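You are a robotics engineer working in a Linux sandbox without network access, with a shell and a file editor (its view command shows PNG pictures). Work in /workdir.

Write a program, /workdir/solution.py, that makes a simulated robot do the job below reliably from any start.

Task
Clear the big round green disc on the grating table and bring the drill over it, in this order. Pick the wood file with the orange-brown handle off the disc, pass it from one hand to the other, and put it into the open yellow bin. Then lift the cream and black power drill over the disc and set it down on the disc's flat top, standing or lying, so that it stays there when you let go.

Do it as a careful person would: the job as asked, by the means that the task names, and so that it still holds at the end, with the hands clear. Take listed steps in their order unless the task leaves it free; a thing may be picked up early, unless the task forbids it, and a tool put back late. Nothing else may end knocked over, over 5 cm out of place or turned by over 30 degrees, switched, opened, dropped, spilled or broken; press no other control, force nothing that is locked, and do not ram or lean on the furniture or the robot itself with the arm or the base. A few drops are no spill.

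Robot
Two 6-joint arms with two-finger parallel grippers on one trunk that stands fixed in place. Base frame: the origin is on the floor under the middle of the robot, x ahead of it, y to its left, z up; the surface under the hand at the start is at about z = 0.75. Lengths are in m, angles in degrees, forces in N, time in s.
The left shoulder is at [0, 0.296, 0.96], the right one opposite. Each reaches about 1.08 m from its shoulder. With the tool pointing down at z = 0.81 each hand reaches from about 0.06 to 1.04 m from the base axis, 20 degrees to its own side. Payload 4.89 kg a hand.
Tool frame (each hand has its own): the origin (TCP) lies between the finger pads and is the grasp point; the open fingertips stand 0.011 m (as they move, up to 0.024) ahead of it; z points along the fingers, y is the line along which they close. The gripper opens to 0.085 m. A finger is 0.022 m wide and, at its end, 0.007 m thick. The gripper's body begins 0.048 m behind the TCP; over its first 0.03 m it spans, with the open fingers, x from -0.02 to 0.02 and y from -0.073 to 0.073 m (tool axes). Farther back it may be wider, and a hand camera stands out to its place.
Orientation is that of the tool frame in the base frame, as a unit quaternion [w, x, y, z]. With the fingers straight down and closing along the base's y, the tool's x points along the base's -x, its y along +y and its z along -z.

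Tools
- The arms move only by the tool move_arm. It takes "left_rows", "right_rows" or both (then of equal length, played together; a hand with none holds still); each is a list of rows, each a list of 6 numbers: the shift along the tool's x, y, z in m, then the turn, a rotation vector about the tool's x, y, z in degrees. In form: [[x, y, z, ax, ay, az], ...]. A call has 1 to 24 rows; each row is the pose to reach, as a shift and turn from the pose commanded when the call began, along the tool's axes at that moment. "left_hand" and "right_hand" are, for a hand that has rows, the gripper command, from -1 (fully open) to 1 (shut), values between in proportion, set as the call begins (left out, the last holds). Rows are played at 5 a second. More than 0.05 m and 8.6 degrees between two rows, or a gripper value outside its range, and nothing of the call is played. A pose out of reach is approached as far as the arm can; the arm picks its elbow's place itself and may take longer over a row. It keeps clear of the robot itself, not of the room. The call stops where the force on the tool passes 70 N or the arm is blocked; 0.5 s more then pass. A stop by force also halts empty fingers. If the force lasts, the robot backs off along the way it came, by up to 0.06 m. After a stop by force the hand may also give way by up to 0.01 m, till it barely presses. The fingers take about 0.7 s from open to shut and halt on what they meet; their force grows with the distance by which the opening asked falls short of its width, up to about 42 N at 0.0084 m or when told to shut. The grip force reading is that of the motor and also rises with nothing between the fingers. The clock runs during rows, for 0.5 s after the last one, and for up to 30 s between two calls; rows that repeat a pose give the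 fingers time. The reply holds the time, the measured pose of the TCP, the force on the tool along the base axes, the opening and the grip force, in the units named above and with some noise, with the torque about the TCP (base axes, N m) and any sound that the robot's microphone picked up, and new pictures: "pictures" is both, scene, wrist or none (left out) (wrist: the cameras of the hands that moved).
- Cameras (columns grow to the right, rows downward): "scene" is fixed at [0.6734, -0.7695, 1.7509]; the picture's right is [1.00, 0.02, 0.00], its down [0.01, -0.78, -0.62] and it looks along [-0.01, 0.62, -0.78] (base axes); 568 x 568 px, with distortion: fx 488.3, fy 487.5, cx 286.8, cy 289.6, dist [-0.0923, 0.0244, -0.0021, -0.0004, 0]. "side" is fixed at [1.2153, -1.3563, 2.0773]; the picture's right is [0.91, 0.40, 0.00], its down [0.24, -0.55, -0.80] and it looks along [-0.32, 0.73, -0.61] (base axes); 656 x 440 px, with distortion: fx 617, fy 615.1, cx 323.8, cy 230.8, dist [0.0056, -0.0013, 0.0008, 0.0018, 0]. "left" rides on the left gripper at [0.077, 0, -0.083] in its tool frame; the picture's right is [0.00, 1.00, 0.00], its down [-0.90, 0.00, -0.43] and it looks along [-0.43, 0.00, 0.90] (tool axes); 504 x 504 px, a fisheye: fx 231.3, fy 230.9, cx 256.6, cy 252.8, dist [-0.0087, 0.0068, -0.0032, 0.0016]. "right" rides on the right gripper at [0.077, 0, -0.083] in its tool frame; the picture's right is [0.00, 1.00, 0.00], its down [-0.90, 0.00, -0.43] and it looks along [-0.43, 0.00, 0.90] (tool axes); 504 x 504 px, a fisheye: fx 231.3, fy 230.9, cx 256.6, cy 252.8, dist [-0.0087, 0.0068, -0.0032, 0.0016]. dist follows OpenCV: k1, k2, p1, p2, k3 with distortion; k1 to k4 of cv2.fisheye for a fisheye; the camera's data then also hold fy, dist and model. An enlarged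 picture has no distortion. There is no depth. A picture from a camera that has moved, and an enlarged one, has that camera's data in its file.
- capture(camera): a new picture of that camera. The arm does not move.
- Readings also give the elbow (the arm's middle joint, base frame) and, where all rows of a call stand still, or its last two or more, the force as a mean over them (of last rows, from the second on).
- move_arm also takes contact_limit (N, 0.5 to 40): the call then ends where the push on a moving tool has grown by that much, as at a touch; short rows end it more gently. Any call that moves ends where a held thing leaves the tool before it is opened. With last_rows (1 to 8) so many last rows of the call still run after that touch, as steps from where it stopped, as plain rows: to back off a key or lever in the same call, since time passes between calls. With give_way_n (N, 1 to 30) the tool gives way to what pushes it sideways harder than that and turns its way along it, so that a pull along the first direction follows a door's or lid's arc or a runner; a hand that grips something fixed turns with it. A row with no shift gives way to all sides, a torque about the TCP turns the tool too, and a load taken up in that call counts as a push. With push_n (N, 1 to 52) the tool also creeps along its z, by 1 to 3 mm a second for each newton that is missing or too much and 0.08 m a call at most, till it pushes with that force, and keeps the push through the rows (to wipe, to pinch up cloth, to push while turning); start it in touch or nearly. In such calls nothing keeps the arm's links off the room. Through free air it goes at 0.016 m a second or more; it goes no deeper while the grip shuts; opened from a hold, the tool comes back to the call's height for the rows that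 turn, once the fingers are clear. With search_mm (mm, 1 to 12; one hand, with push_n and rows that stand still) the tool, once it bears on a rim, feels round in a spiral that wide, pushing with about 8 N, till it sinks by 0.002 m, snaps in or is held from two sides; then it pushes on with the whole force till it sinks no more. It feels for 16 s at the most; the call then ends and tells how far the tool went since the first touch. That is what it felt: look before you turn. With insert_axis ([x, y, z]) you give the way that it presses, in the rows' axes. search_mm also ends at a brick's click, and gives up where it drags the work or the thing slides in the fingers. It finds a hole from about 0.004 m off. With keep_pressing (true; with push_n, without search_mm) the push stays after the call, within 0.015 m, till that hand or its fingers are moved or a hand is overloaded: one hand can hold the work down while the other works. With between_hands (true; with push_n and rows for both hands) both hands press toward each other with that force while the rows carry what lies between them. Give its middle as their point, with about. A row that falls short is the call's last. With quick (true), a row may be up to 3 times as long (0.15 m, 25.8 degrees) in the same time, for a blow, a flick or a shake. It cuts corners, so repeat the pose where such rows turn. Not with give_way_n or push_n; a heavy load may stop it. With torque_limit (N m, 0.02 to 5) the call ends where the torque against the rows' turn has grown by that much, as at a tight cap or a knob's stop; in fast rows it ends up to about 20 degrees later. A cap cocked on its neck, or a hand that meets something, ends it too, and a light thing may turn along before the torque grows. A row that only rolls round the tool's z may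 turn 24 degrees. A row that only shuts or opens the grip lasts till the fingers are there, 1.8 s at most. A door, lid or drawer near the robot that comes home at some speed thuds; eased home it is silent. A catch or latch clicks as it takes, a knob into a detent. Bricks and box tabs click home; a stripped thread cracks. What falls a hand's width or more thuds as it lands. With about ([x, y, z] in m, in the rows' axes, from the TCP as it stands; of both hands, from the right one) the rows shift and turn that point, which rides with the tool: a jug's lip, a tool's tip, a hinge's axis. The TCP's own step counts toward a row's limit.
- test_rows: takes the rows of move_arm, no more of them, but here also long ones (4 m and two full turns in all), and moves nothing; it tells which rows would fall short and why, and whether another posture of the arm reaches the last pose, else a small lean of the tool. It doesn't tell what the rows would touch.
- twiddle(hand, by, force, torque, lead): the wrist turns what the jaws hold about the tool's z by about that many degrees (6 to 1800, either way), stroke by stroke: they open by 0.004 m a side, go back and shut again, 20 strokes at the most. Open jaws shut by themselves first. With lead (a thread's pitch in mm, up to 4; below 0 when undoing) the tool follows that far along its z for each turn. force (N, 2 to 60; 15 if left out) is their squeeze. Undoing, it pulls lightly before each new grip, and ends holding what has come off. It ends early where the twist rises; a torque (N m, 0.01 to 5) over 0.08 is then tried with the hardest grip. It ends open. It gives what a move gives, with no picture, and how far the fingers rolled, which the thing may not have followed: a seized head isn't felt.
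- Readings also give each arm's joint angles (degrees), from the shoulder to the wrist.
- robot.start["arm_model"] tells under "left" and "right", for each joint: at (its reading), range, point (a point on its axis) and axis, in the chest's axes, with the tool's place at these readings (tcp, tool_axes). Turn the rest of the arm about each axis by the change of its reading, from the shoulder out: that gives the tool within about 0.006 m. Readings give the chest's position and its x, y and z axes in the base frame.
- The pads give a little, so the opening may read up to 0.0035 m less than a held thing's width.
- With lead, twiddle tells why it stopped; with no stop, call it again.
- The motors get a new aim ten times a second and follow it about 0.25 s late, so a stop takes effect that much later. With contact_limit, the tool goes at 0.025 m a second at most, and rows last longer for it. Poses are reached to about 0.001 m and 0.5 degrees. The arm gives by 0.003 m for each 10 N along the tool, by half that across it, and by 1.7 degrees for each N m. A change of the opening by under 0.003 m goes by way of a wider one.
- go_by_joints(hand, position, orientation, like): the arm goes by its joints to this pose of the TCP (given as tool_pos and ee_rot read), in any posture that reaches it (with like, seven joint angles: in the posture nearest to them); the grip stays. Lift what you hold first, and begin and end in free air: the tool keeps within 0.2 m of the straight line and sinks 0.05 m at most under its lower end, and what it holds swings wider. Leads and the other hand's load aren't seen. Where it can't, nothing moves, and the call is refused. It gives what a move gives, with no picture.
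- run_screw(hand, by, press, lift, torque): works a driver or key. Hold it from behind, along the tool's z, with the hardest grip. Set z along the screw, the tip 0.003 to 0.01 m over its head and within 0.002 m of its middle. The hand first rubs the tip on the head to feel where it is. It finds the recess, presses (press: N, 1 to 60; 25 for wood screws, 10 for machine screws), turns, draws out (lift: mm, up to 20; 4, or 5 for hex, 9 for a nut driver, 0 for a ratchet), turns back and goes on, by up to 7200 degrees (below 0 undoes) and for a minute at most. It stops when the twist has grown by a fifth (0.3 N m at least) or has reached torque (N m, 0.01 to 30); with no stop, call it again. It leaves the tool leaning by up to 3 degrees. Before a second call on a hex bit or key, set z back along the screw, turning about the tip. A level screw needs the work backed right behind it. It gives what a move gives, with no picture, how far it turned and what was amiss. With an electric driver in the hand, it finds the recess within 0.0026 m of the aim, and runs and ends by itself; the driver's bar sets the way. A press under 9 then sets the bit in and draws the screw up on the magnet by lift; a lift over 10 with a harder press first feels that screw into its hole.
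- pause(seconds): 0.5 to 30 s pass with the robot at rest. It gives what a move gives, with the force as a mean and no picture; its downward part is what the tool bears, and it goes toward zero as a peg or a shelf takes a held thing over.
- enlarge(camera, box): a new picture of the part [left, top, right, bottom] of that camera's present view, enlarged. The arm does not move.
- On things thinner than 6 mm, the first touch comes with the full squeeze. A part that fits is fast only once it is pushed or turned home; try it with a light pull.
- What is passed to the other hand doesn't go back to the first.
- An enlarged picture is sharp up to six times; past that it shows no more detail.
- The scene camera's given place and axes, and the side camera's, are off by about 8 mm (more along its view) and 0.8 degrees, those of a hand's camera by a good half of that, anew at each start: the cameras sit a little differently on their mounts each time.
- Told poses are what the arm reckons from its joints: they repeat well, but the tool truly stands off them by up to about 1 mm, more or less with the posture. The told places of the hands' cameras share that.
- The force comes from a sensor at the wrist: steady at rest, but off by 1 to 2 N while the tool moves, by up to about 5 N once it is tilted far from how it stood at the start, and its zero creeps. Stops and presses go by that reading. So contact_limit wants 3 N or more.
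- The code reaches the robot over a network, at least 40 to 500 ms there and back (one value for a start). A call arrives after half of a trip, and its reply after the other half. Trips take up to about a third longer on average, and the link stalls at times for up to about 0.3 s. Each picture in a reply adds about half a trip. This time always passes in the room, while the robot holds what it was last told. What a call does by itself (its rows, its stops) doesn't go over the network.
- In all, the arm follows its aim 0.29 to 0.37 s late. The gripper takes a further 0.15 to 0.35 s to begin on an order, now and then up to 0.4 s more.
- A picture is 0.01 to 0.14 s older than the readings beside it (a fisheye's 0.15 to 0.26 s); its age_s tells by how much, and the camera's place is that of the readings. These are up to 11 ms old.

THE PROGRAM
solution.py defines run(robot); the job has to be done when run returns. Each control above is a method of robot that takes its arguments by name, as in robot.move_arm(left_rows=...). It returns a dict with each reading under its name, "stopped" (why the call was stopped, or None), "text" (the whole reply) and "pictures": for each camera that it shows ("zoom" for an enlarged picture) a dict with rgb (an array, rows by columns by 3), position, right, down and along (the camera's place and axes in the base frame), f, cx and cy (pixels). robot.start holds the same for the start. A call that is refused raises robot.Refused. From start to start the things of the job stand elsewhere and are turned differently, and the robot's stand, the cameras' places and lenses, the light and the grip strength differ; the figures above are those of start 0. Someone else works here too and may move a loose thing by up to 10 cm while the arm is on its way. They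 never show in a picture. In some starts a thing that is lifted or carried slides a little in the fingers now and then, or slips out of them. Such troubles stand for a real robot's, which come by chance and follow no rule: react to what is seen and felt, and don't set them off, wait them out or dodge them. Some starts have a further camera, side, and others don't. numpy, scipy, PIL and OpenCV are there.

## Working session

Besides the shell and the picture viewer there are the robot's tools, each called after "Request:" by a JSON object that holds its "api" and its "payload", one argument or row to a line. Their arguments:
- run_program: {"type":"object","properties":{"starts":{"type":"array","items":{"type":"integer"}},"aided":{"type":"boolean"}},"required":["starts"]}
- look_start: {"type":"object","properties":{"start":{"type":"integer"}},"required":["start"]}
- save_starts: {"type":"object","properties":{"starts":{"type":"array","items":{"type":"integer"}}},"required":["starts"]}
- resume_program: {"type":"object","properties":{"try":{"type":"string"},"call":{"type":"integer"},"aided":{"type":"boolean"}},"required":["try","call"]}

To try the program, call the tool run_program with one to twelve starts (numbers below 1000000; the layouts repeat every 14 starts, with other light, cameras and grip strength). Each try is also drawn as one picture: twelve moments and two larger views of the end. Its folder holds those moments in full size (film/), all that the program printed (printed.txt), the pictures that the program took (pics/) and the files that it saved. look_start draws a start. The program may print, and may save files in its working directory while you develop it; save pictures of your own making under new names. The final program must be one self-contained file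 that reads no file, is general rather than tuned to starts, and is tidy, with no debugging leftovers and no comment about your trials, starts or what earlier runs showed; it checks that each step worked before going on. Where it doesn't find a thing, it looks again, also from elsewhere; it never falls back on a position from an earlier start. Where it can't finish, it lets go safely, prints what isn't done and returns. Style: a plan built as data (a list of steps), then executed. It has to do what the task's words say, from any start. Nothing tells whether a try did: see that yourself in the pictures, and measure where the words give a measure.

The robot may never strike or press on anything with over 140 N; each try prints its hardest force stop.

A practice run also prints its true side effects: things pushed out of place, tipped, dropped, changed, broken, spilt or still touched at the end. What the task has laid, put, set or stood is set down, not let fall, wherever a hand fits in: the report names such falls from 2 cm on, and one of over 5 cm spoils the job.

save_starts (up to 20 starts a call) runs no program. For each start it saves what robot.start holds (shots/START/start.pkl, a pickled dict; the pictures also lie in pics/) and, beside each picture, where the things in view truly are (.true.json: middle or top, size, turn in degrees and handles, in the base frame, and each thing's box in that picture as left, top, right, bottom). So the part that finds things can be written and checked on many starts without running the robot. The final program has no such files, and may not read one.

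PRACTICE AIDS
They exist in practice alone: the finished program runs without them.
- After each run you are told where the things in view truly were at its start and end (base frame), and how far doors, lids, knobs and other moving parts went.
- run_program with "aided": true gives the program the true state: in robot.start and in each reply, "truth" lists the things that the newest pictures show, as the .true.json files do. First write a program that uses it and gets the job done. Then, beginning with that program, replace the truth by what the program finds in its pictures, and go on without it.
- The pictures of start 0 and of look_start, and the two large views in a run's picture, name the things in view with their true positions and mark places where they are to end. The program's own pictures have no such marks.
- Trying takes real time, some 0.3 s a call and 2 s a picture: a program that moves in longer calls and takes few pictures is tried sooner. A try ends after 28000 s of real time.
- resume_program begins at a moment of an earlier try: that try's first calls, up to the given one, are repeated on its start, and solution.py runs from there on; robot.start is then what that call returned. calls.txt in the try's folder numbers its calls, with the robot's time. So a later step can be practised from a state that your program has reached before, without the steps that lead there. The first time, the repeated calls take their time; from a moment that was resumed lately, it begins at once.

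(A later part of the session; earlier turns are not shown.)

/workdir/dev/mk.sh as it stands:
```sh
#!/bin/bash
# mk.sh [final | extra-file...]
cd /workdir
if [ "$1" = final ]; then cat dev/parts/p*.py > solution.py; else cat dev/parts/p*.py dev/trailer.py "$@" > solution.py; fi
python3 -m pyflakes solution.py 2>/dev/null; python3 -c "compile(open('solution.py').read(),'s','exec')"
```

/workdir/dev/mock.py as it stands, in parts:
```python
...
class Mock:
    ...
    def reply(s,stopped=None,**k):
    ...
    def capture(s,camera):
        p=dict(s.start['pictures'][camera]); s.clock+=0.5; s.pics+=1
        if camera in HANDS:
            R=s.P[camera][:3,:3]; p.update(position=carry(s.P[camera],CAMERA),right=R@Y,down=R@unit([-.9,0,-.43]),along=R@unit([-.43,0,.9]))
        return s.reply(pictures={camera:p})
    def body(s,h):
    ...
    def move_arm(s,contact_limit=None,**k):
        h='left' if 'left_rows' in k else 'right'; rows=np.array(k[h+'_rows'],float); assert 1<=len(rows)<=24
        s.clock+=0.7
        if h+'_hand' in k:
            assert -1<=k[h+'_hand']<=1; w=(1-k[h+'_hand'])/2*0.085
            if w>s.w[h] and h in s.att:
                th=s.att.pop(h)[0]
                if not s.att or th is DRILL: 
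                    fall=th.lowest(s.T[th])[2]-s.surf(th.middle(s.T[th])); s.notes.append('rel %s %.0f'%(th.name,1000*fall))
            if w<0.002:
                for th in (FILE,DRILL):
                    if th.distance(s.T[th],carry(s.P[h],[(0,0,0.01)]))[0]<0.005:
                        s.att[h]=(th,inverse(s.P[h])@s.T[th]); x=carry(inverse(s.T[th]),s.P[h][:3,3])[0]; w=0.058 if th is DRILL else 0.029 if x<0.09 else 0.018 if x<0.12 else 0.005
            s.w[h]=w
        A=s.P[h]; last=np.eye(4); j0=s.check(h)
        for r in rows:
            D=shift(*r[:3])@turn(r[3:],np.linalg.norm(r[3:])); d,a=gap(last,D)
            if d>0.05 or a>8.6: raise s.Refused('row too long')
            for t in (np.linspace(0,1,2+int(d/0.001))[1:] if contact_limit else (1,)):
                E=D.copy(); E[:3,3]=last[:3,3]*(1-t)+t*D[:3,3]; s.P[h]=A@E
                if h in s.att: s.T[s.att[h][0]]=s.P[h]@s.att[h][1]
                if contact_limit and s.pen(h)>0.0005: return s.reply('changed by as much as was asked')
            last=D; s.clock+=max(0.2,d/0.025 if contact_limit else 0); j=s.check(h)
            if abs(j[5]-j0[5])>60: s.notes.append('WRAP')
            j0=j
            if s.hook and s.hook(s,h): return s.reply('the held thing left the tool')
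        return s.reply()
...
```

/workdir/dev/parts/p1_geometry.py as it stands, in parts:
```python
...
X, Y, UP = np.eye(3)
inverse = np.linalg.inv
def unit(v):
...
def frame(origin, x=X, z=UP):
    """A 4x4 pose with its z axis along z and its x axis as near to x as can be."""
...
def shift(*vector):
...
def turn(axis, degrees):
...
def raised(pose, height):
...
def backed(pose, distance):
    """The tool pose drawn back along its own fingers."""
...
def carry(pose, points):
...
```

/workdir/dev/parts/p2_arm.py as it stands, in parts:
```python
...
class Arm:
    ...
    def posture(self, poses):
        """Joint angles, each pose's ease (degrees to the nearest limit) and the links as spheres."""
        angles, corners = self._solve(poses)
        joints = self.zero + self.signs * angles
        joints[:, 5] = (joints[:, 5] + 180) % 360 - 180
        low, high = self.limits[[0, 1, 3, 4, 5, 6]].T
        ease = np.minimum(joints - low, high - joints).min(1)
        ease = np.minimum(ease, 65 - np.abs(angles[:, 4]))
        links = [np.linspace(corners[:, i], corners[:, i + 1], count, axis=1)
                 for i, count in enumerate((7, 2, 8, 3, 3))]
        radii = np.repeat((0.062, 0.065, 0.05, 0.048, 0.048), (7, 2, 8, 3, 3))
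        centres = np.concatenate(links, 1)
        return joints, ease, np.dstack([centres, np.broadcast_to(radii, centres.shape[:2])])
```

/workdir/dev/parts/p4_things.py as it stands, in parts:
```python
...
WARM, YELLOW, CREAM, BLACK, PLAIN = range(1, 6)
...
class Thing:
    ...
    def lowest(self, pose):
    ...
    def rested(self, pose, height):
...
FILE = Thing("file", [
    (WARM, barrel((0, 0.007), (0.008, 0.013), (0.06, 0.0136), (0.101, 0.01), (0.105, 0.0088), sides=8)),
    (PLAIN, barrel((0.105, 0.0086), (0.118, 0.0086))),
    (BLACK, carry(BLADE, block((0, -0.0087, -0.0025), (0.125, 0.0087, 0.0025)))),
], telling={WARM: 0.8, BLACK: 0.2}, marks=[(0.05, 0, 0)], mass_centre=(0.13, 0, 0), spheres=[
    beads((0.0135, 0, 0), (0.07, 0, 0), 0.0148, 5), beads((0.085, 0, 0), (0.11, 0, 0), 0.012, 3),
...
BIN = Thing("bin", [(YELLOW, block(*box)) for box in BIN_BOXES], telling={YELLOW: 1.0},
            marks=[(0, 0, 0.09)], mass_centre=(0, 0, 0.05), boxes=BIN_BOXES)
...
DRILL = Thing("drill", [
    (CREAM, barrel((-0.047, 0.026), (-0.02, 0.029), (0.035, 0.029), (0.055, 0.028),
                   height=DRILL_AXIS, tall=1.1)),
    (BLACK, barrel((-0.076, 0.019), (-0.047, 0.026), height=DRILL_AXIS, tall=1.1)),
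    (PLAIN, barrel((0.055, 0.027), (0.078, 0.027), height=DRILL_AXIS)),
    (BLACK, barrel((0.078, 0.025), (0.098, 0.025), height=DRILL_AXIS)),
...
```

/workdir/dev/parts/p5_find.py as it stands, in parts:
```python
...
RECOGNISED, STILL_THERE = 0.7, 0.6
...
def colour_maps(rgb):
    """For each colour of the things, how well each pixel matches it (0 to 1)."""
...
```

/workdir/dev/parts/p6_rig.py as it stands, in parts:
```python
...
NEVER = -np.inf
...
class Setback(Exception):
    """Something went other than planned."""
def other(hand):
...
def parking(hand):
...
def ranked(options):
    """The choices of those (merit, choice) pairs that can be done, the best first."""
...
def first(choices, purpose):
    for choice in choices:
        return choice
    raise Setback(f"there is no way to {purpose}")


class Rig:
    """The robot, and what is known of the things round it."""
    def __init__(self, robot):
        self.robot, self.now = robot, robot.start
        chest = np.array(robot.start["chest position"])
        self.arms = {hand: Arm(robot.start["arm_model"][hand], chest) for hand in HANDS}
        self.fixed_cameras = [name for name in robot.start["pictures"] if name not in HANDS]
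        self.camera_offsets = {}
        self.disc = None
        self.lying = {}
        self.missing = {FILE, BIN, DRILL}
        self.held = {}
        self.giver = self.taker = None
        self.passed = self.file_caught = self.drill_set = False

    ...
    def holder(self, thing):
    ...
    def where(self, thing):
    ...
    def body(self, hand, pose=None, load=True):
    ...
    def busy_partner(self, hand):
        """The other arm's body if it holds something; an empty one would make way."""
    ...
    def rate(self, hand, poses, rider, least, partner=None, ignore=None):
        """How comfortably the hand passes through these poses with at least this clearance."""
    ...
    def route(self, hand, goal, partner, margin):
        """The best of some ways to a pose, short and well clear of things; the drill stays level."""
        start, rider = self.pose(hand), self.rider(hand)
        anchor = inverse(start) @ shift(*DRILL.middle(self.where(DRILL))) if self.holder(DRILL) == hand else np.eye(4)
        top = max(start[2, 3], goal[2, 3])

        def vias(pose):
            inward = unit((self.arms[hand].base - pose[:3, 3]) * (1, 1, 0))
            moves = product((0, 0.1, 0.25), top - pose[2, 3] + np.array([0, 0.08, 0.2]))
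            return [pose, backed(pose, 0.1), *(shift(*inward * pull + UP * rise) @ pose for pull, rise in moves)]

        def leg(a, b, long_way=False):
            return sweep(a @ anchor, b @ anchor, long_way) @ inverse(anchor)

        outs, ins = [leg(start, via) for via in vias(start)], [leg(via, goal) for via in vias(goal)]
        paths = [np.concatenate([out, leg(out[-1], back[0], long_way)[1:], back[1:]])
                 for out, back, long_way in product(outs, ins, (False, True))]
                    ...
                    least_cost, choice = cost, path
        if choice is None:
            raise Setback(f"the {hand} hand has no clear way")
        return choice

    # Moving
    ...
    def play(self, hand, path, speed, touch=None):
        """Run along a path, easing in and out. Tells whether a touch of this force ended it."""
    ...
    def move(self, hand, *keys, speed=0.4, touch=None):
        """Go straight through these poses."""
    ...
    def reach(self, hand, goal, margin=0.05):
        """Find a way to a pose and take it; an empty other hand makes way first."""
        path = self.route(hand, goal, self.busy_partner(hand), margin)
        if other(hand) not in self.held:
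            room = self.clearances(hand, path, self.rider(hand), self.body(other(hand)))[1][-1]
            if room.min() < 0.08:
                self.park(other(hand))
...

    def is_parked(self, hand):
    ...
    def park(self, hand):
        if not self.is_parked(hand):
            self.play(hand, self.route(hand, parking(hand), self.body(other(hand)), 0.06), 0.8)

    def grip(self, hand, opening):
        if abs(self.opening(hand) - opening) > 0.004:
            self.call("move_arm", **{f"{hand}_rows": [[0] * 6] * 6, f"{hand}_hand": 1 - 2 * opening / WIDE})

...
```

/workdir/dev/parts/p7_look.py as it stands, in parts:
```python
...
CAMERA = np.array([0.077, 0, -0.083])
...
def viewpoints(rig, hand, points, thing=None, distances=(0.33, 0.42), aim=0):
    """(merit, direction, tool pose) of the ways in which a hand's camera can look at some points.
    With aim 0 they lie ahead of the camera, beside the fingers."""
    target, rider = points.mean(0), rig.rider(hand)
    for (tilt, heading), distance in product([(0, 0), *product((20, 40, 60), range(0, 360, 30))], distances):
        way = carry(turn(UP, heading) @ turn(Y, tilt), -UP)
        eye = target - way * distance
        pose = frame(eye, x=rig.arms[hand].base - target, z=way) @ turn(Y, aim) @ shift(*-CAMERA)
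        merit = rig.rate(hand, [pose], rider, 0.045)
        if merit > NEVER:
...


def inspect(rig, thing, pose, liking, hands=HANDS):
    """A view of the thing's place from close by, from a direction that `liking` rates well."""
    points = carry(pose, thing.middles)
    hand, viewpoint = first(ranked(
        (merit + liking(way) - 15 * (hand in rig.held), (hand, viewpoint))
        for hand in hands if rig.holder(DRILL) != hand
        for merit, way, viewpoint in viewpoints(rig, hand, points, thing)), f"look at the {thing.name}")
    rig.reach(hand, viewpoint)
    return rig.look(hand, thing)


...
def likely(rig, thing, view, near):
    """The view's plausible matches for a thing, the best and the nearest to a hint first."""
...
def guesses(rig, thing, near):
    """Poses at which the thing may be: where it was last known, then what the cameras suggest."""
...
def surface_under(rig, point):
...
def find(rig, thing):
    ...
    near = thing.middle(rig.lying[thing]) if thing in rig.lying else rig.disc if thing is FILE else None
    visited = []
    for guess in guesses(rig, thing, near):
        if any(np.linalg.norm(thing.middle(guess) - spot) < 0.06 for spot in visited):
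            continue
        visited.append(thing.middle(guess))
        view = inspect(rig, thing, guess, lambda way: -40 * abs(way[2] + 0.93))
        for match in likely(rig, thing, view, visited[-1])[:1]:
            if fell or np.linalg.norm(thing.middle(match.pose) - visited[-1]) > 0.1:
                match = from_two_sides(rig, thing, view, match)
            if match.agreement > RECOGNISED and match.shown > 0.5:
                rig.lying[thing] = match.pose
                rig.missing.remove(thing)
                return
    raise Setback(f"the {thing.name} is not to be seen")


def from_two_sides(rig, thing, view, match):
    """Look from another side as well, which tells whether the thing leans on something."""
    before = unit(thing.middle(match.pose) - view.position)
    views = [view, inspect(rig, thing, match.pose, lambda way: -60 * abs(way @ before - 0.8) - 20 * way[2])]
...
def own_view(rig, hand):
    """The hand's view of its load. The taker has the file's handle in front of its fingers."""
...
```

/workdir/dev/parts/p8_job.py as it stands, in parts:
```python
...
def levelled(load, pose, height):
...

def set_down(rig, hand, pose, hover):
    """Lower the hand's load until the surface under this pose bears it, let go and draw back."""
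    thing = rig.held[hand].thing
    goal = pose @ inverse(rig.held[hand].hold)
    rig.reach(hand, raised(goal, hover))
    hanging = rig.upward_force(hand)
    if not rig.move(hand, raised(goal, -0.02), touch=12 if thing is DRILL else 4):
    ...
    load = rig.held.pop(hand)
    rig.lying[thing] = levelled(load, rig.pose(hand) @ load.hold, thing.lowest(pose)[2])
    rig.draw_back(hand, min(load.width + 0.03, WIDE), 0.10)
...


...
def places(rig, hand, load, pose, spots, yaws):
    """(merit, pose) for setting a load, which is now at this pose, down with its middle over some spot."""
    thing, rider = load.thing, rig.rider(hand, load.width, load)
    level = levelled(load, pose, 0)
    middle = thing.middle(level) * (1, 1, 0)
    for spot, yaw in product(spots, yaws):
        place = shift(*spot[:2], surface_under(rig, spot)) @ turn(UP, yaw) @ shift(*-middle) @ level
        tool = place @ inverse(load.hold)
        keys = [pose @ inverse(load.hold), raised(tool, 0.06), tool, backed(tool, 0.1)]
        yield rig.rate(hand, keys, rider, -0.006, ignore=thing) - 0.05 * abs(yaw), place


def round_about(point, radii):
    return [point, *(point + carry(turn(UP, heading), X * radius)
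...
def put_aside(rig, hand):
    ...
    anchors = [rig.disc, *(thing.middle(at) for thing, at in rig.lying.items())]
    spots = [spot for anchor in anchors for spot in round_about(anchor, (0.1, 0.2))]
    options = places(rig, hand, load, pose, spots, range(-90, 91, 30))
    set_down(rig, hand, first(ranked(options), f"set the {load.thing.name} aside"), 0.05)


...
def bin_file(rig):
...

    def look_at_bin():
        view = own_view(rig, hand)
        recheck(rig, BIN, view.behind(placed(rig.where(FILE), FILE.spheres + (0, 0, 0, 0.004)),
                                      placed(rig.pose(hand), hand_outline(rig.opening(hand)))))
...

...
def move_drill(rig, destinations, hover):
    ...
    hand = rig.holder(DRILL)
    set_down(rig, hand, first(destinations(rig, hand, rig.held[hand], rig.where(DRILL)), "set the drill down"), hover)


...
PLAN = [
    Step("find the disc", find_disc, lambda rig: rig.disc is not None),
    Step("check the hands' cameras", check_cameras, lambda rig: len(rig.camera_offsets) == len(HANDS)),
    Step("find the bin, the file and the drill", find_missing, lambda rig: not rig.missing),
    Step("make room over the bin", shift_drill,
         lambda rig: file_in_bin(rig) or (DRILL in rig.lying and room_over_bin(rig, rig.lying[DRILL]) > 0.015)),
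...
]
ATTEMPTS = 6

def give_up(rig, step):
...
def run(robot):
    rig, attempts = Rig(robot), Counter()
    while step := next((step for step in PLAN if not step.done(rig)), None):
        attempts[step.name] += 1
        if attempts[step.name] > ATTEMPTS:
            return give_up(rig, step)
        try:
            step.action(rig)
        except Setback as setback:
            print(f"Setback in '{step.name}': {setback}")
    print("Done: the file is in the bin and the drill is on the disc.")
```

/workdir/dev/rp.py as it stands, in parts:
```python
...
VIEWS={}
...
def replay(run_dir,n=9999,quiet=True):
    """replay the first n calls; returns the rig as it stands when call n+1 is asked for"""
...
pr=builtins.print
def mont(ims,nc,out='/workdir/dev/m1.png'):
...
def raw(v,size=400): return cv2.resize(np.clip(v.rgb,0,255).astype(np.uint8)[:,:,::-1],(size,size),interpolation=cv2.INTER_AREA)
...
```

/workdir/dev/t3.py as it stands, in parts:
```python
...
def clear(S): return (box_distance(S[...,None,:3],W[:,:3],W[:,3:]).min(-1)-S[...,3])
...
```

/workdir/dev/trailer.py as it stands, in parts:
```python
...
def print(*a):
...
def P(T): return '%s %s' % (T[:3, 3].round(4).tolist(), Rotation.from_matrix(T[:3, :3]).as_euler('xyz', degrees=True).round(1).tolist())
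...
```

```bash
cd /workdir/dev; sed -n 296,320p parts/p8_job.py; ls /workdir/runs; ls /workdir/runs/010_start0; cut -c1-170 /workdir/runs/010_start0/log.txt | grep -v -E "likely|offset| ok " | head -60
```

```text
def disc_places(rig, hand, load, pose):
    return nearest_places(rig, hand, load, pose, rig.disc, (0.05, 0.1))


def handy_places(rig, hand, load, pose):
    """Places near the drill where it is clear of the bin and from where it can go to the disc."""
    for place in nearest_places(rig, hand, load, pose, DRILL.middle(pose), (0.04, 0.08, 0.14)):
        if ((file_in_bin(rig) or room_over_bin(rig, place) > 0.035)
                and exists(drill_plans(rig, place, disc_places, [rig.giver]))):
            yield place


def move_drill(rig, destinations, hover):
    """Pick the drill up, unless it is held, and set it down at the best of its destinations."""
    if not rig.holder(DRILL):
        free = [hand for hand in HANDS if hand not in rig.held]
        hand, grip = first(drill_plans(rig, rig.lying[DRILL], destinations, free), "move the drill")
        rig.grip(hand, WIDE)
        tool = close_in(rig, hand, DRILL, grip, WIDE, (0.10, 0.035, 0))
        if gap(rig.pose(hand), tool)[0] > 0.012 or not rig.seize(hand, DRILL, 0.03, 0.066):
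            abandon(rig, hand, DRILL, WIDE)
        rig.move(hand, raised(rig.pose(hand), 0.025), speed=0.2)
    hand = rig.holder(DRILL)
002_start13
003_start13
004_start13
005_start0
006_start0
006_start1
007_start10
007_start11
007_start12
007_start13
007_start2
007_start3
007_start4
007_start5
007_start6
007_start7
007_start8
007_start9
008_start0
009_start0
010_start0
calls.txt
film
film.png
log.txt
pics
printed.txt
rec.pkl
solution.py
[0 0] STEP find the disc
[4 3] STEP check the hands' cameras
[15 28] STEP find the bin, the file and the drill
[24 44] STEP pick up the file
[26 50]  recheck file agr 0.95 shown 1.00 moved 1.8 [0.8539, -0.4545, 1.011] [0.0, 0.4, 89.0]
[29 56]  recheck file agr 0.93 shown 0.97 moved 0.8 [0.8542, -0.4549, 1.011] [0.0, 0.4, 89.0]
[30 56]   >> ['stopped in row 6 (right hand): the force on the tool changed by as much as was asked; the '] [([0.1, 0.0, 1.4], 0.0553)]
[32 60]  recheck file agr 0.92 shown 0.93 moved 0.2 [0.854, -0.4549, 1.011] [0.0, 0.4, 88.9]
[34 65] STEP pass the file
[38 74]  hold right file agr 0.87 [-0.0497, 0.0, 0.0091] [-180.0, -2.4, -0.0] w 0.0292
[46 90]  hold left file agr 0.83 [0.1339, 0.0076, -0.0032] [-90.3, -4.5, -175.9] w 0.0048
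[46 90] STEP put the file into the bin
[51 106]  recheck bin agr 0.96 shown 0.29 moved 7.3 [0.5943, 0.2382, 0.75] [0.0, 0.0, -23.2]
[51 106]  detector 0.81 moved 3.0
[53 109]  recheck bin agr 0.96 shown 0.41 moved 3.0 [0.5946, 0.2406, 0.75] [0.0, 0.0, -23.4]
[55 118]  recheck bin agr 0.00 shown 0.00 moved 0.0 [0.5946, 0.2406, 0.75] [0.0, 0.0, -23.4]
[55 118] ## Setback in 'put the file into the bin': the bin is not where it was
[55 118] STEP find the bin, the file and the drill
[68 147] ## Setback in 'find the bin, the file and the drill': the bin is not to be seen
[68 147] STEP find the bin, the file and the drill
[76 158] ## Setback in 'find the bin, the file and the drill': the bin is not to be seen
[76 158] STEP find the bin, the file and the drill
[86 172] ## Setback in 'find the bin, the file and the drill': the bin is not to be seen
[86 172] STEP find the bin, the file and the drill
[94 184] ## Setback in 'find the bin, the file and the drill': the bin is not to be seen
[94 184] STEP find the bin, the file and the drill
[102 194] ## Setback in 'find the bin, the file and the drill': the bin is not to be seen
[103 198] ## While letting go: there is no way to set the file aside
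[103 198] ## Not done: find the bin, the file and the drill; make room over the bin; pick up the file; pass the file; put the file into the bin; set the drill on the disc
```

View /workdir/runs/010_start0/film.png

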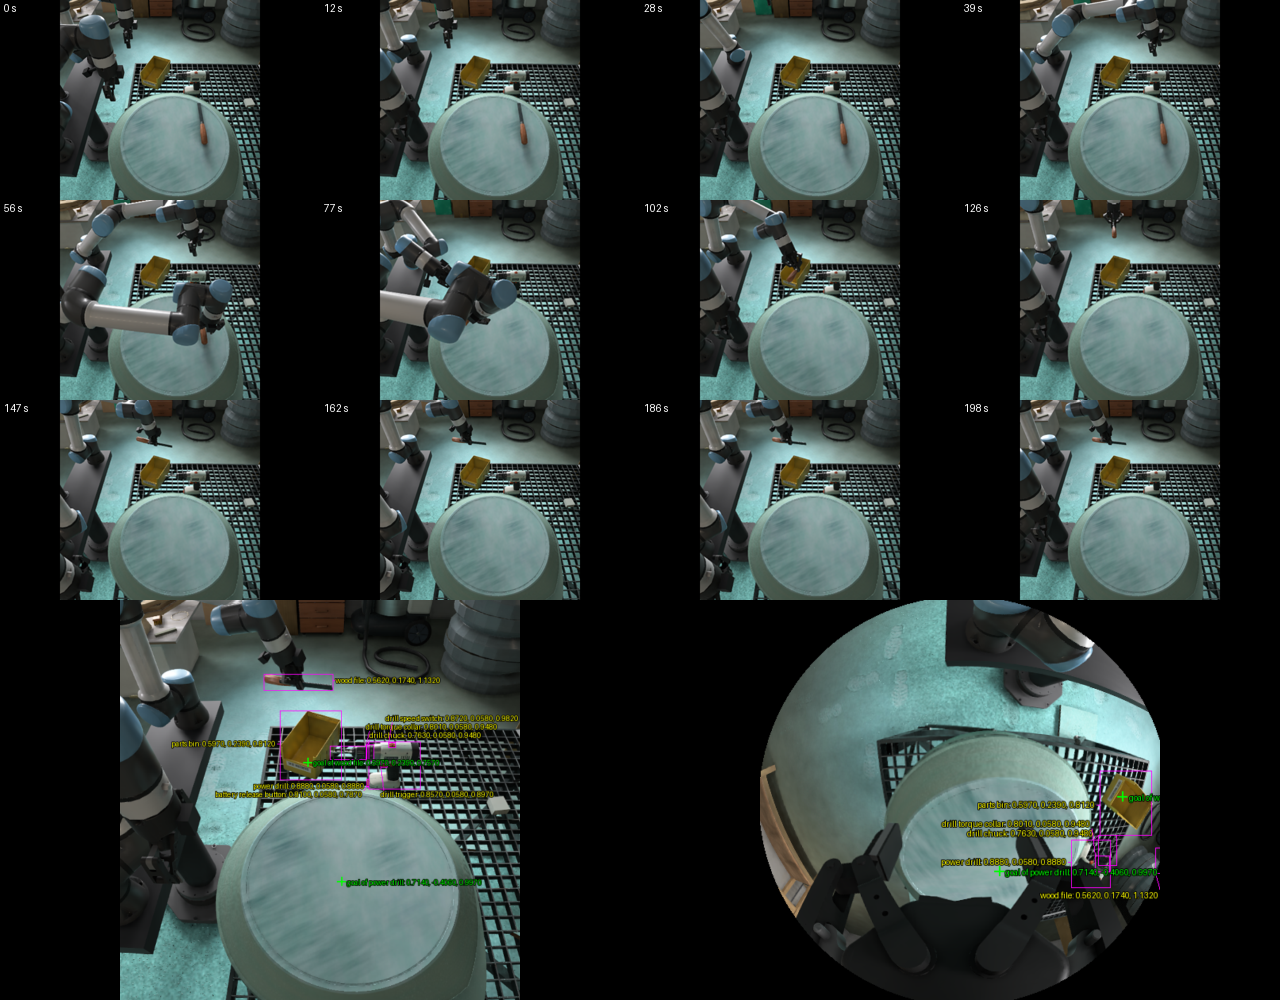

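```bash
cd /workdir/dev; cat > t30.py <<'E'
exec(open('rp.py').read())
rig=replay('010_start0',70)
pr(sorted(VIEWS))
for k in (51,53,55):
    v=VIEWS[k]; m=colour_maps(v.rgb); 
    yy,xx=np.mgrid[0:504,0:504]
    top=(yy<230)&(np.hypot(xx-252,yy-252)<230)
    pr(k,m[YELLOW][top].mean())
ks=[k for k in sorted(VIEWS) if k>=51]
mont([raw(VIEWS[k],330) for k in ks[:8]],4)
E
python3 t30.py
```

```text
[1, 2, 4, 6, 8, 11, 13, 16, 18, 19, 21, 22, 24, 26, 29, 32, 37, 38, 45, 46, 51, 53, 55, 60, 61, 63, 64, 66, 68, 70]
51 0.049918696
53 0.108672775
55 0.77813965
```

View /workdir/dev/m1.png

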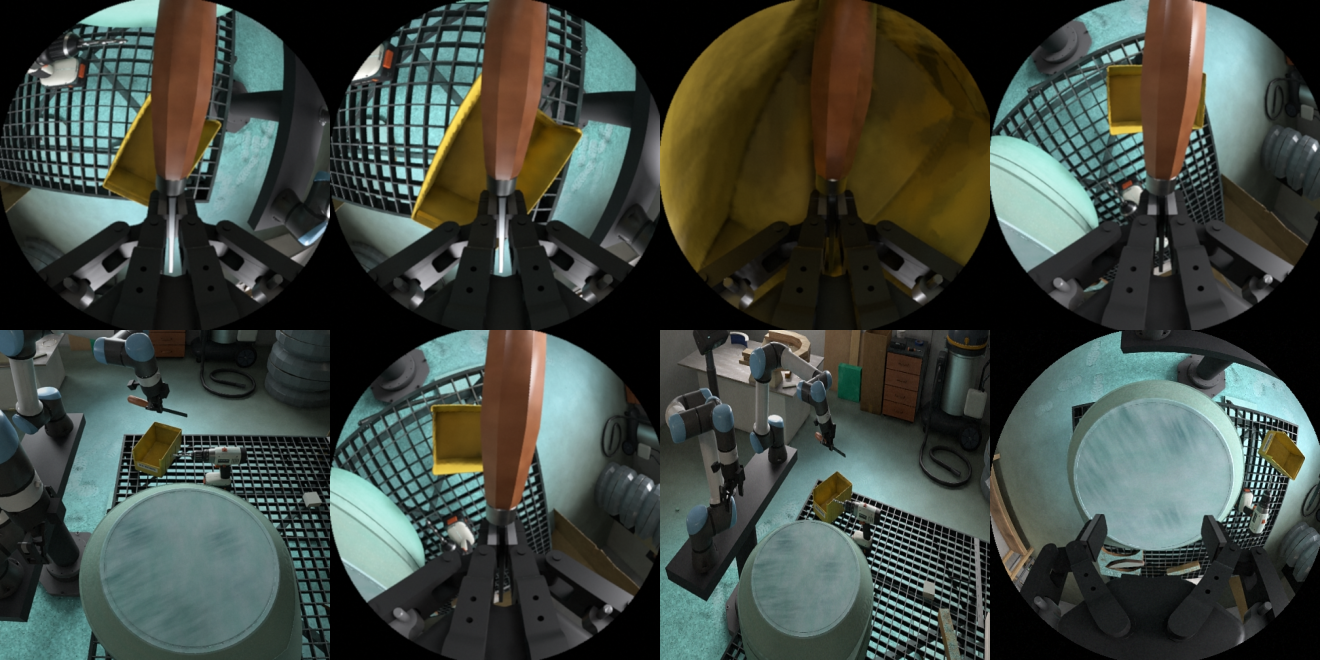

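```bash
cd /workdir/dev; cp -r parts parts_bak1; python3 - <<'E'
import re
def sub(f,a,b):
    s=open('parts/'+f).read(); assert s.count(a)==1,(f,a,s.count(a)); open('parts/'+f,'w').write(s.replace(a,b))
# 1 inside-bin check
sub('p8_job.py','''    look_at_bin()
    load = rig.held.pop(hand)
''','''    inside = own_view(rig, hand)
    if colour_maps(inside.rgb)[YELLOW, :int(inside.centre[1])].mean() < 0.3:
        rig.move(hand, *keys[:0:-1])
        rig.missing.add(BIN)
        raise Setback("the bin is not round the file")
    load = rig.held.pop(hand)
''')
# 2 viewpoints
sub('p7_look.py','''    With aim 0 they lie ahead of the camera, beside the fingers."""
    target, rider = points.mean(0), rig.rider(hand)
    for (tilt, heading), distance in product([(0, 0), *product((20, 40, 60), range(0, 360, 30))], distances):
        way = carry(turn(UP, heading) @ turn(Y, tilt), -UP)
        eye = target - way * distance
        pose = frame(eye, x=rig.arms[hand].base - target, z=way) @ turn(Y, aim) @ shift(*-CAMERA)
''','''    With aim 0 they lie ahead of the camera, beside the fingers. A loaded hand looks past its load."""
    target, rider = points.mean(0), rig.rider(hand)
    directions = [(0, 0), *product((20, 40, 60), range(0, 360, 30))]
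    for (tilt, heading), distance, skew in product(directions, distances, (-33, 33) if hand in rig.held else (0,)):
        way = carry(turn(UP, heading) @ turn(Y, tilt), -UP)
        eye = target - way * distance
        pose = frame(eye, x=rig.arms[hand].base - target, z=way) @ turn(X, skew) @ turn(Y, aim) @ shift(*-CAMERA)
''')
sub('p7_look.py','''    visited = []
    for guess in guesses(rig, thing, near):
        if any(np.linalg.norm(thing.middle(guess) - spot) < 0.06 for spot in visited):
            continue
        visited.append(thing.middle(guess))
        view = inspect(rig, thing, guess, lambda way: -40 * abs(way[2] + 0.93))
        for match in likely(rig, thing, view, visited[-1])[:1]:
            if fell or np.linalg.norm(thing.middle(match.pose) - visited[-1]) > 0.1:
                match = from_two_sides(rig, thing, view, match)
            if match.agreement > RECOGNISED and match.shown > 0.5:
                rig.lying[thing] = match.pose
                rig.missing.remove(thing)
                return
''','''    visited = []
    for guess in guesses(rig, thing, near):
        spot = thing.middle(guess)
        if any(np.linalg.norm(spot - earlier) < 0.06 for earlier in visited):
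            continue
        visited.append(spot)
        tried = [unit(spot - eye) for target, eye in rig.vain_looks if np.linalg.norm(spot - target) < 0.1]
        view = inspect(rig, thing, guess,
                       lambda way: -40 * abs(way[2] + 0.93) - 40 * sum(way @ each > 0.93 for each in tried))
        for match in likely(rig, thing, view, spot)[:1]:
            if fell or np.linalg.norm(thing.middle(match.pose) - spot) > 0.1:
                match = from_two_sides(rig, thing, view, match)
            if match.agreement > RECOGNISED and match.shown > 0.5:
                rig.lying[thing] = match.pose
                rig.missing.remove(thing)
                rig.vain_looks.clear()
                return
        rig.vain_looks.append((spot, view.position))
''')
sub('p6_rig.py','''        self.held = {}
''','''        self.vain_looks = []
        self.held = {}
''')
# 3/4 places
sub('p8_job.py','''    thing, rider = load.thing, rig.rider(hand, load.width, load)
    level = levelled(load, pose, 0)
    middle = thing.middle(level) * (1, 1, 0)
    for spot, yaw in product(spots, yaws):
        place = shift(*spot[:2], surface_under(rig, spot)) @ turn(UP, yaw) @ shift(*-middle) @ level
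        tool = place @ inverse(load.hold)
        keys = [pose @ inverse(load.hold), raised(tool, 0.06), tool, backed(tool, 0.1)]
        yield rig.rate(hand, keys, rider, -0.006, ignore=thing) - 0.05 * abs(yaw), place
''','''    thing, rider = load.thing, rig.rider(hand, load.width, load)
    for roll in (0, -35, 35) if thing is FILE else (0,):
        level = thing.rested(levelled(load, pose, 0) @ turn(X, roll), 0)
        middle = thing.middle(level) * (1, 1, 0)
        for spot, yaw in product(spots, yaws):
            place = shift(*spot[:2], surface_under(rig, spot)) @ turn(UP, yaw) @ shift(*-middle) @ level
            tool = place @ inverse(load.hold)
            merit = rig.rate(hand, [raised(tool, 0.06), tool, backed(tool, 0.1)], rider, -0.006, ignore=thing)
            if merit > NEVER and (thing is FILE or rig.arms[hand].roll_between(pose @ inverse(load.hold), tool) < 150):
                yield merit - 0.05 * abs(yaw) - 0.2 * abs(roll), place
''')
sub('p2_arm.py','''        return joints, ease, np.dstack([centres, np.broadcast_to(radii, centres.shape[:2])])
''','''        return joints, ease, np.dstack([centres, np.broadcast_to(radii, centres.shape[:2])])

    def roll_between(self, a, b):
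        """How far the last joint has to turn from one tool pose to another."""
        return np.ptp(self.posture(np.array([a, b]))[0][:, 5])
''')
sub('p8_job.py','''def set_down(rig, hand, pose, hover):
    """Lower the hand's load until the surface under this pose bears it, let go and draw back."""
    thing = rig.held[hand].thing
    goal = pose @ inverse(rig.held[hand].hold)
    rig.reach(hand, raised(goal, hover))
''','''def set_down(rig, hand, poses, hover):
    """Take the load to the first of these poses that has a way to it, lower it until the surface
    bears it, let go and draw back."""
    thing = rig.held[hand].thing
    goals = (pose @ inverse(rig.held[hand].hold) for pose in islice(poses, 25))
    goal = first((goal for goal in goals if rig.has_way(hand, raised(goal, hover))), f"set the {thing.name} down")
    surface = surface_under(rig, thing.middle(goal @ rig.held[hand].hold))
    rig.reach(hand, raised(goal, hover))
''')
sub('p8_job.py','''load.hold, thing.lowest(pose)[2])''','''load.hold, surface)''')
sub('p8_job.py','''    spots = [spot for anchor in anchors for spot in round_about(anchor, (0.1, 0.2))]
    options = places(rig, hand, load, pose, spots, range(-90, 91, 30))
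    set_down(rig, hand, first(ranked(options), f"set the {load.thing.name} aside"), 0.05)
''','''    spots = [spot for anchor in anchors for spot in round_about(anchor, (0.07, 0.14))]
    set_down(rig, hand, ranked(places(rig, hand, load, pose, spots, range(-180, 180, 30))), 0.05)
''')
sub('p8_job.py','''    set_down(rig, hand, first(destinations(rig, hand, rig.held[hand], rig.where(DRILL)), "set the drill down"), hover)
''','''    set_down(rig, hand, destinations(rig, hand, rig.held[hand], rig.where(DRILL)), hover)
''')
sub('p6_rig.py','''        """The best of some ways to a pose, short and well clear of things; the drill stays level."""''','''        """The best of some ways to a pose, short and well clear of things, or None. The drill stays level."""''')
sub('p6_rig.py','''        if choice is None:
            raise Setback(f"the {hand} hand has no clear way")
        return choice
''','''        return choice

    def has_way(self, hand, goal):
        return self.route(hand, goal, self.busy_partner(hand), 0.05) is not None
''')
sub('p6_rig.py','''        path = self.route(hand, goal, self.busy_partner(hand), margin)
''','''        path = self.route(hand, goal, self.busy_partner(hand), margin)
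        if path is None:
            raise Setback(f"the {hand} hand has no clear way")
''')
sub('p6_rig.py','''        if not self.is_parked(hand):
            self.play(hand, self.route(hand, parking(hand), self.body(other(hand)), 0.06), 0.8)
''','''        if not self.is_parked(hand):
            path = self.route(hand, parking(hand), self.body(other(hand)), 0.06)
            if path is None:
                raise Setback(f"the {hand} hand can't make way")
            self.play(hand, path, 0.8)
''')
sub('p7_look.py','''    hand, viewpoint = first(ranked(
        (merit + liking(way) - 15 * (hand in rig.held), (hand, viewpoint))
        for hand in hands if rig.holder(DRILL) != hand
        for merit, way, viewpoint in viewpoints(rig, hand, points, thing)), f"look at the {thing.name}")
''','''    options = ranked((merit + liking(way) - 15 * (hand in rig.held), (hand, viewpoint))
                     for hand in hands if rig.holder(DRILL) != hand
                     for merit, way, viewpoint in viewpoints(rig, hand, points, thing))
    hand, viewpoint = first((option for option in options[:25] if rig.has_way(*option)), f"look at the {thing.name}")
''')
sub('p8_job.py','''ATTEMPTS = 6''','''PATIENCE = 6''')
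sub('p8_job.py','''    rig, attempts = Rig(robot), Counter()
    while step := next((step for step in PLAN if not step.done(rig)), None):
        attempts[step.name] += 1
        if attempts[step.name] > ATTEMPTS:
            return give_up(rig, step)
        try:
            step.action(rig)
        except Setback as setback:
            print(f"Setback in '{step.name}': {setback}")
''','''    rig, setbacks = Rig(robot), Counter()
    while step := next((step for step in PLAN if not step.done(rig)), None):
        if setbacks[step.name] == PATIENCE:
            return give_up(rig, step)
        try:
            step.action(rig)
            if not step.done(rig):
                raise Setback("it has not turned out as it should")
        except Setback as setback:
            print(f"Setback in '{step.name}': {setback}")
            setbacks[step.name] += 1
''')
# mock: released things come to rest on the surface; yellow picture in the bin
s=open('mock.py').read()
s=s.replace("s.notes.append('rel %s %.0f'%(th.name,1000*fall))","s.notes.append('rel %s %.0f'%(th.name,1000*fall)); s.T[th]=raised(s.T[th],-min(fall,0))")
s=s.replace("        return s.reply(pictures={camera:p})","            if np.linalg.norm((inverse(s.T[BIN])@s.P[camera])[:3,3])<0.07: p['rgb']=np.zeros_like(p['rgb'])+np.array([150,120,10],np.uint8)\n        return s.reply(pictures={camera:p})")
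open('mock.py','w').write(s)
E
(python3 mock.py 0 1 2 3 4 5 6 > m_a.txt 2>&1 &) ; python3 mock.py 7 8 9 10 11 12 13; sleep 20; cat m_a.txt
```

```text
7 t176 cpu3 calls81 pics29  ease18@68 disc-3@74 arm14@37 file8@53 bin2@50 drill8@75 ['rel file 9', 'rel drill -5'] []
8 t168 cpu3 calls79 pics28  ease14@62 disc-3@72 arm14@34 file8@49 bin1@48 drill12@62 ['rel file 9', 'rel drill -5'] []
9 t167 cpu3 calls80 pics29  ease18@67 disc-3@73 arm14@37 file8@52 bin2@49 drill12@63 ['rel file 9', 'rel drill -5'] []
10 t171 cpu3 calls81 pics29  ease18@68 disc-3@74 arm14@38 file8@53 bin2@50 drill12@64 ['rel file 9', 'rel drill -5'] []
11 t173 cpu3 calls81 pics29  ease18@68 disc-3@74 arm14@38 file8@53 bin1@52 drill12@64 ['rel file 9', 'rel drill -5'] []
12 t177 cpu3 calls82 pics29  ease18@64 disc-3@75 arm14@37 file8@53 bin2@50 drill12@64 ['rel file 9', 'rel drill -5'] []
13 t191 cpu3 calls85 pics29  ease7@75 disc-3@78 arm14@38 file8@55 bin2@52 drill8@79 ['rel file 9', 'rel drill -5'] []
0 t176 cpu3 calls82 pics29  ease18@68 disc-3@75 arm14@37 file8@53 bin2@50 drill12@64 ['rel file 9', 'rel drill -5'] []
1 t177 cpu3 calls82 pics29  ease15@69 disc-3@75 arm14@38 file8@54 bin2@51 drill12@65 ['rel file 9', 'rel drill -5'] []
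2 t178 cpu3 calls83 pics30  ease18@70 disc-3@76 arm14@38 file8@53 bin1@52 drill12@66 ['rel file 9', 'rel drill -5'] []
3 t179 cpu3 calls82 pics29  ease18@69 disc-3@75 arm14@37 file8@54 bin2@51 drill12@65 ['rel file 9', 'rel drill -5'] []
4 t170 cpu3 calls81 pics29  ease18@68 disc-3@74 arm14@38 file8@53 bin2@50 drill12@64 ['rel file 9', 'rel drill -5'] []
```

```bash
cd /workdir/dev; sleep 20; tail -2 m_a.txt; ./mk.sh
```

```text
4 t170 cpu3 calls81 pics29  ease18@68 disc-3@74 arm14@38 file8@53 bin2@50 drill12@64 ['rel file 9', 'rel drill -5'] []
5 t193 cpu52 calls89 pics32 ROOM ease10@31 disc2@47 arm14@58 file8@74 bin2@71 drill8@37 ['rel drill -5', 'rel file 9'] [" Setback in 'set the drill on the disc': there is no way to set the drill down", " Setback in 'set the drill on the disc': there is no way to set the drill down", " Setback in 'set the drill on the disc': there is no way to set the drill down", ' Not done: set the drill on the disc; take the hands away']
```

Request:
{"api": "run_program", "payload": {
  "starts": [28]
}}

```text
start 28: the program ran to its end; ended at 199 s after 87 calls; force stops 0; side effects: none; picture: runs/011_start28/film.png
truly, at the start (base frame, m): wood file middle [0.855, -0.33, 1.012], turned 89.0 degrees; parts bin middle [0.598, 0.239, 0.812], turned -24.0 degrees; power drill middle [0.888, 0.058, 0.888], turned 180.0 degrees; green disc top top [0.714, -0.406, 0.997], turned 0.0 degrees; drill chuck middle [0.763, 0.058, 0.948], turned to 0.0 degrees (shut 0.0, open 360.0); drill torque collar middle [0.801, 0.058, 0.948], turned to 240.0 degrees (shut 0.0, open 240.0)
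truly, at the end (base frame, m): wood file middle [0.597, 0.242, 0.767], turned 94.0 degrees; parts bin middle [0.597, 0.24, 0.812], turned -23.0 degrees; power drill middle [0.736, -0.434, 1.136], turned 135.0 degrees; green disc top top [0.714, -0.406, 0.997], turned 0.0 degrees; drill chuck middle [0.647, -0.346, 1.195], turned to -0.0 degrees (shut 0.0, open 360.0); drill torque collar middle [0.674, -0.372, 1.195], turned to 240.0 degrees (shut 0.0, open 240.0); drill speed switch middle [0.724, -0.422, 1.229], slid to 0.0 (shut 0.0, open 0.012); drill trigger middle [0.713, -0.411, 1.145], slid to -0.0 (shut 0.0, open 0.009); battery release button middle [0.68, -0.379, 1.034], turned to -0.0 degrees (shut 0.0, open 12.0); drill battery middle [0.723, -0.421, 1.023], turned 135.0 degrees
truly, parts that move: drill chuck turns from 0 (shut) to 360 (open) degrees: 0 at the start, 0 to 0 on the way, -0 at the end; drill torque collar turns from 0 (shut) to 240 (open) degrees: 240 at the start, 240 to 240 on the way, 240 at the end; drill speed switch slides from 0 (shut) to 12 (open) mm: 0 at the start, 0 to 0 on the way, 0 at the end; drill trigger slides from 0 (shut) to 9 (open) mm: -0 at the start, -0 to -0 on the way, -0 at the end; drill direction switch slides from -5 (shut) to 5 (open) mm: 5 at the start, 5 to 5 on the way, 5 at the end; battery release button turns from 0 (shut) to 12 (open) degrees: -0 at the start, -0 to -0 on the way, -0 at the end
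[87] Done: the file is in the bin and the drill is on the disc.
```

View /workdir/runs/011_start28/film.png

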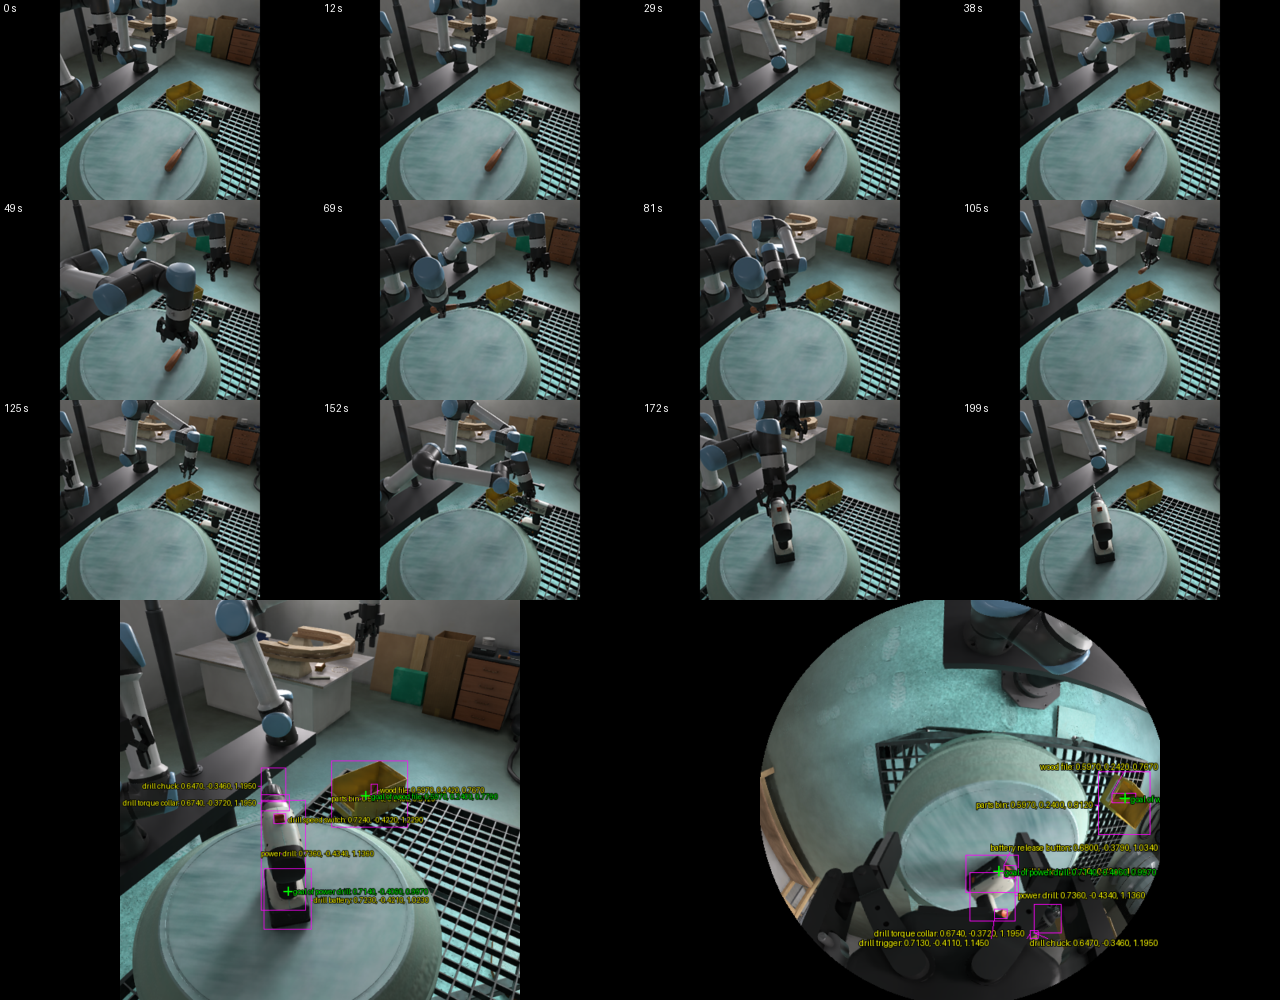

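```bash
cd /workdir; cat > dev/lg.sh <<'E'
#!/bin/bash
cut -c1-${W:-170} /workdir/runs/$1/log.txt | grep -v -E "likely|offset| ok "
E
chmod +x dev/lg.sh; dev/lg.sh 011_start28
```

```text
[0 0] STEP find the disc
[4 4] STEP check the hands' cameras
[15 29] STEP find the bin, the file and the drill
[24 44] STEP pick up the file
[26 49]  recheck file agr 0.94 shown 1.00 moved 2.6 [0.8532, -0.4545, 1.011] [0.0, 0.4, 89.2]
[29 55]  recheck file agr 0.93 shown 0.97 moved 0.3 [0.8531, -0.4546, 1.011] [0.0, 0.4, 89.1]
[30 55]   >> ['stopped in row 6 (right hand): the force on the tool changed by as much as was asked; the '] [([0.0, -0.8, 1.6], 0.0552)]
[32 59]  recheck file agr 0.91 shown 0.93 moved 0.5 [0.8532, -0.4544, 1.011] [0.0, 0.4, 89.0]
[34 64] STEP pass the file
[38 73]  hold right file agr 0.88 [-0.0507, 0.0, 0.0105] [180.0, -0.7, -0.0] w 0.0293
[46 89]  hold left file agr 0.83 [0.1335, 0.0076, -0.0035] [-90.3, -4.6, -175.9] w 0.0048
[46 89] STEP put the file into the bin
[51 105]  recheck bin agr 0.95 shown 0.31 moved 6.8 [0.5945, 0.2377, 0.75] [0.0, 0.0, -23.5]
[51 105]  detector 0.82 moved 3.9
[53 108]  recheck bin agr 0.96 shown 0.43 moved 1.3 [0.5947, 0.2387, 0.75] [0.0, 0.0, -23.6]
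[60 128]  recheck bin agr 0.96 shown 0.91 moved 1.9 [0.5931, 0.238, 0.75] [0.0, 0.0, -23.6]
[61 128]  recheck file agr 0.71 shown 1.00 moved 4.9 [0.6029, 0.1191, 0.7696] [89.9, -0.0, 94.7]
[61 128] STEP set the drill on the disc
[65 140]  recheck drill agr 0.85 shown 1.00 moved 5.7 [0.8858, 0.0578, 0.75] [0.0, 0.0, -179.9]
[67 143]  recheck drill agr 0.84 shown 0.93 moved 1.2 [0.8867, 0.0581, 0.75] [0.0, 0.0, -179.7]
[69 146]  recheck drill agr 0.85 shown 0.85 moved 0.8 [0.8875, 0.0582, 0.75] [0.0, 0.0, -179.7]
[74 161]   >> ['stopped in row 6 (right hand): the force on the tool changed by as much as was asked; the '] [([-0.2, 1.7, -12.6], 0.0583)]
[78 172]  hold right drill agr 0.84 [-0.0486, 0.0, 0.2012] [180.0, 25.1, -180.0] w 0.0583
[83 183]  recheck drill agr 0.87 shown 1.00 moved 2.1 [0.7346, -0.4336, 0.997] [0.0, 0.0, 135.3]
[83 183] STEP take the hands away
[87 199] ## Done: the file is in the bin and the drill is on the disc.
```

```bash
cd /workdir/dev; python3 mock.py 5 2>&1 | cut -c1-170 | grep -v -E "likely|offset"
```

```text
[0 0] STEP find the disc
[4 4]   ok cpu 0.1 disc [ 0.764 -0.356  0.997]
[4 4] STEP check the hands' cameras
[11 22]   ok cpu 0.2
[11 22] STEP find the bin, the file and the drill
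[20 33]   ok cpu 0.4
[20 33] STEP make room over the bin
[24 46]  recheck drill agr 0.90 shown 1.00 moved 0.0 [0.938, 0.108, 0.75] [0.0, 0.0, 180.0]
[26 50]  recheck drill agr 0.90 shown 1.00 moved 0.0 [0.938, 0.108, 0.75] [0.0, 0.0, 180.0]
[28 53]  recheck drill agr 0.90 shown 1.00 moved 0.0 [0.938, 0.108, 0.75] [0.0, 0.0, 180.0]
[32 60]   >> ['stopped changed by as much as was asked'] [([0, 0, np.float64(-13.374999999999721)], 0.058)]
[35 67]  hold right drill agr 0.90 [-0.0807, -0.0, 0.1878] [180.0, 35.0, 180.0] w 0.058
[39 73]  recheck drill agr 0.90 shown 1.00 moved 0.0 [0.938, 0.028, 0.75] [0.0, 0.0, 180.0]
[39 73]   ok cpu 1.7
[39 73] STEP pick up the file
[42 83]  recheck file agr 0.90 shown 1.00 moved 0.0 [0.7962, -0.4491, 1.011] [0.0, 0.4, 141.0]
[45 89]  recheck file agr 0.90 shown 1.00 moved 0.0 [0.7962, -0.4491, 1.011] [0.0, 0.4, 141.0]
[46 89]   >> ['stopped changed by as much as was asked'] [([0, 0, np.float64(3.1844646359510898)], 0.055)]
[48 93]  recheck file agr 0.90 shown 1.00 moved 0.0 [0.7962, -0.4491, 1.011] [0.0, 0.4, 141.0]
[50 97]   ok cpu 0.2
[50 97] STEP pass the file
[55 110]  hold right file agr 0.90 [-0.05, -0.0, 0.0106] [-180.0, -0.4, -0.0] w 0.029
[63 125]  hold left file agr 0.90 [0.1352, -0.0076, -0.0038] [90.4, -5.0, 175.9] w 0.005
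[63 125]   ok cpu 0.6
[63 125] STEP put the file into the bin
[68 144]  recheck bin agr 0.90 shown 1.00 moved 0.0 [0.738, 0.128, 0.75] [0.0, 0.0, -16.0]
[68 144]  detector 0.90 moved 0.0
[70 147]  recheck bin agr 0.90 shown 1.00 moved 0.0 [0.738, 0.128, 0.75] [0.0, 0.0, -16.0]
[77 166]  recheck bin agr 0.90 shown 1.00 moved 0.0 [0.738, 0.128, 0.75] [0.0, 0.0, -16.0]
[78 167]  recheck file agr 0.90 shown 1.00 moved 16.0 [0.6527, 0.0437, 0.7853] [-92.5, 4.1, 46.1]
[78 167]   ok cpu 0.4
[78 167] STEP set the drill on the disc
[83 182]  recheck drill agr 0.90 shown 1.00 moved 0.0 [0.938, 0.028, 0.75] [0.0, 0.0, 180.0]
[85 186]  recheck drill agr 0.90 shown 1.00 moved 0.0 [0.938, 0.028, 0.75] [0.0, 0.0, 180.0]
[87 189]  recheck drill agr 0.90 shown 1.00 moved 0.0 [0.938, 0.028, 0.75] [0.0, 0.0, 180.0]
[89 193] ## Setback in 'set the drill on the disc': there is no way to set the drill down
[89 193] STEP set the drill on the disc
[89 193] ## Setback in 'set the drill on the disc': there is no way to set the drill down
[89 193] STEP set the drill on the disc
[89 193] ## Setback in 'set the drill on the disc': there is no way to set the drill down
[89 193] STEP set the drill on the disc
[89 193] ## Setback in 'set the drill on the disc': there is no way to set the drill down
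[89 193] STEP set the drill on the disc
[89 193] ## Setback in 'set the drill on the disc': there is no way to set the drill down
[89 193] STEP set the drill on the disc
[89 193] ## Setback in 'set the drill on the disc': there is no way to set the drill down
[89 193] ## While letting go: there is no way to set the drill down
[89 193] ## Not done: set the drill on the disc; take the hands away
5 t193 cpu52 calls89 pics32  ease10@31 disc2@47 arm14@58 file8@74 bin2@71 drill8@37 ['rel drill -5', 'rel file 9'] []
```

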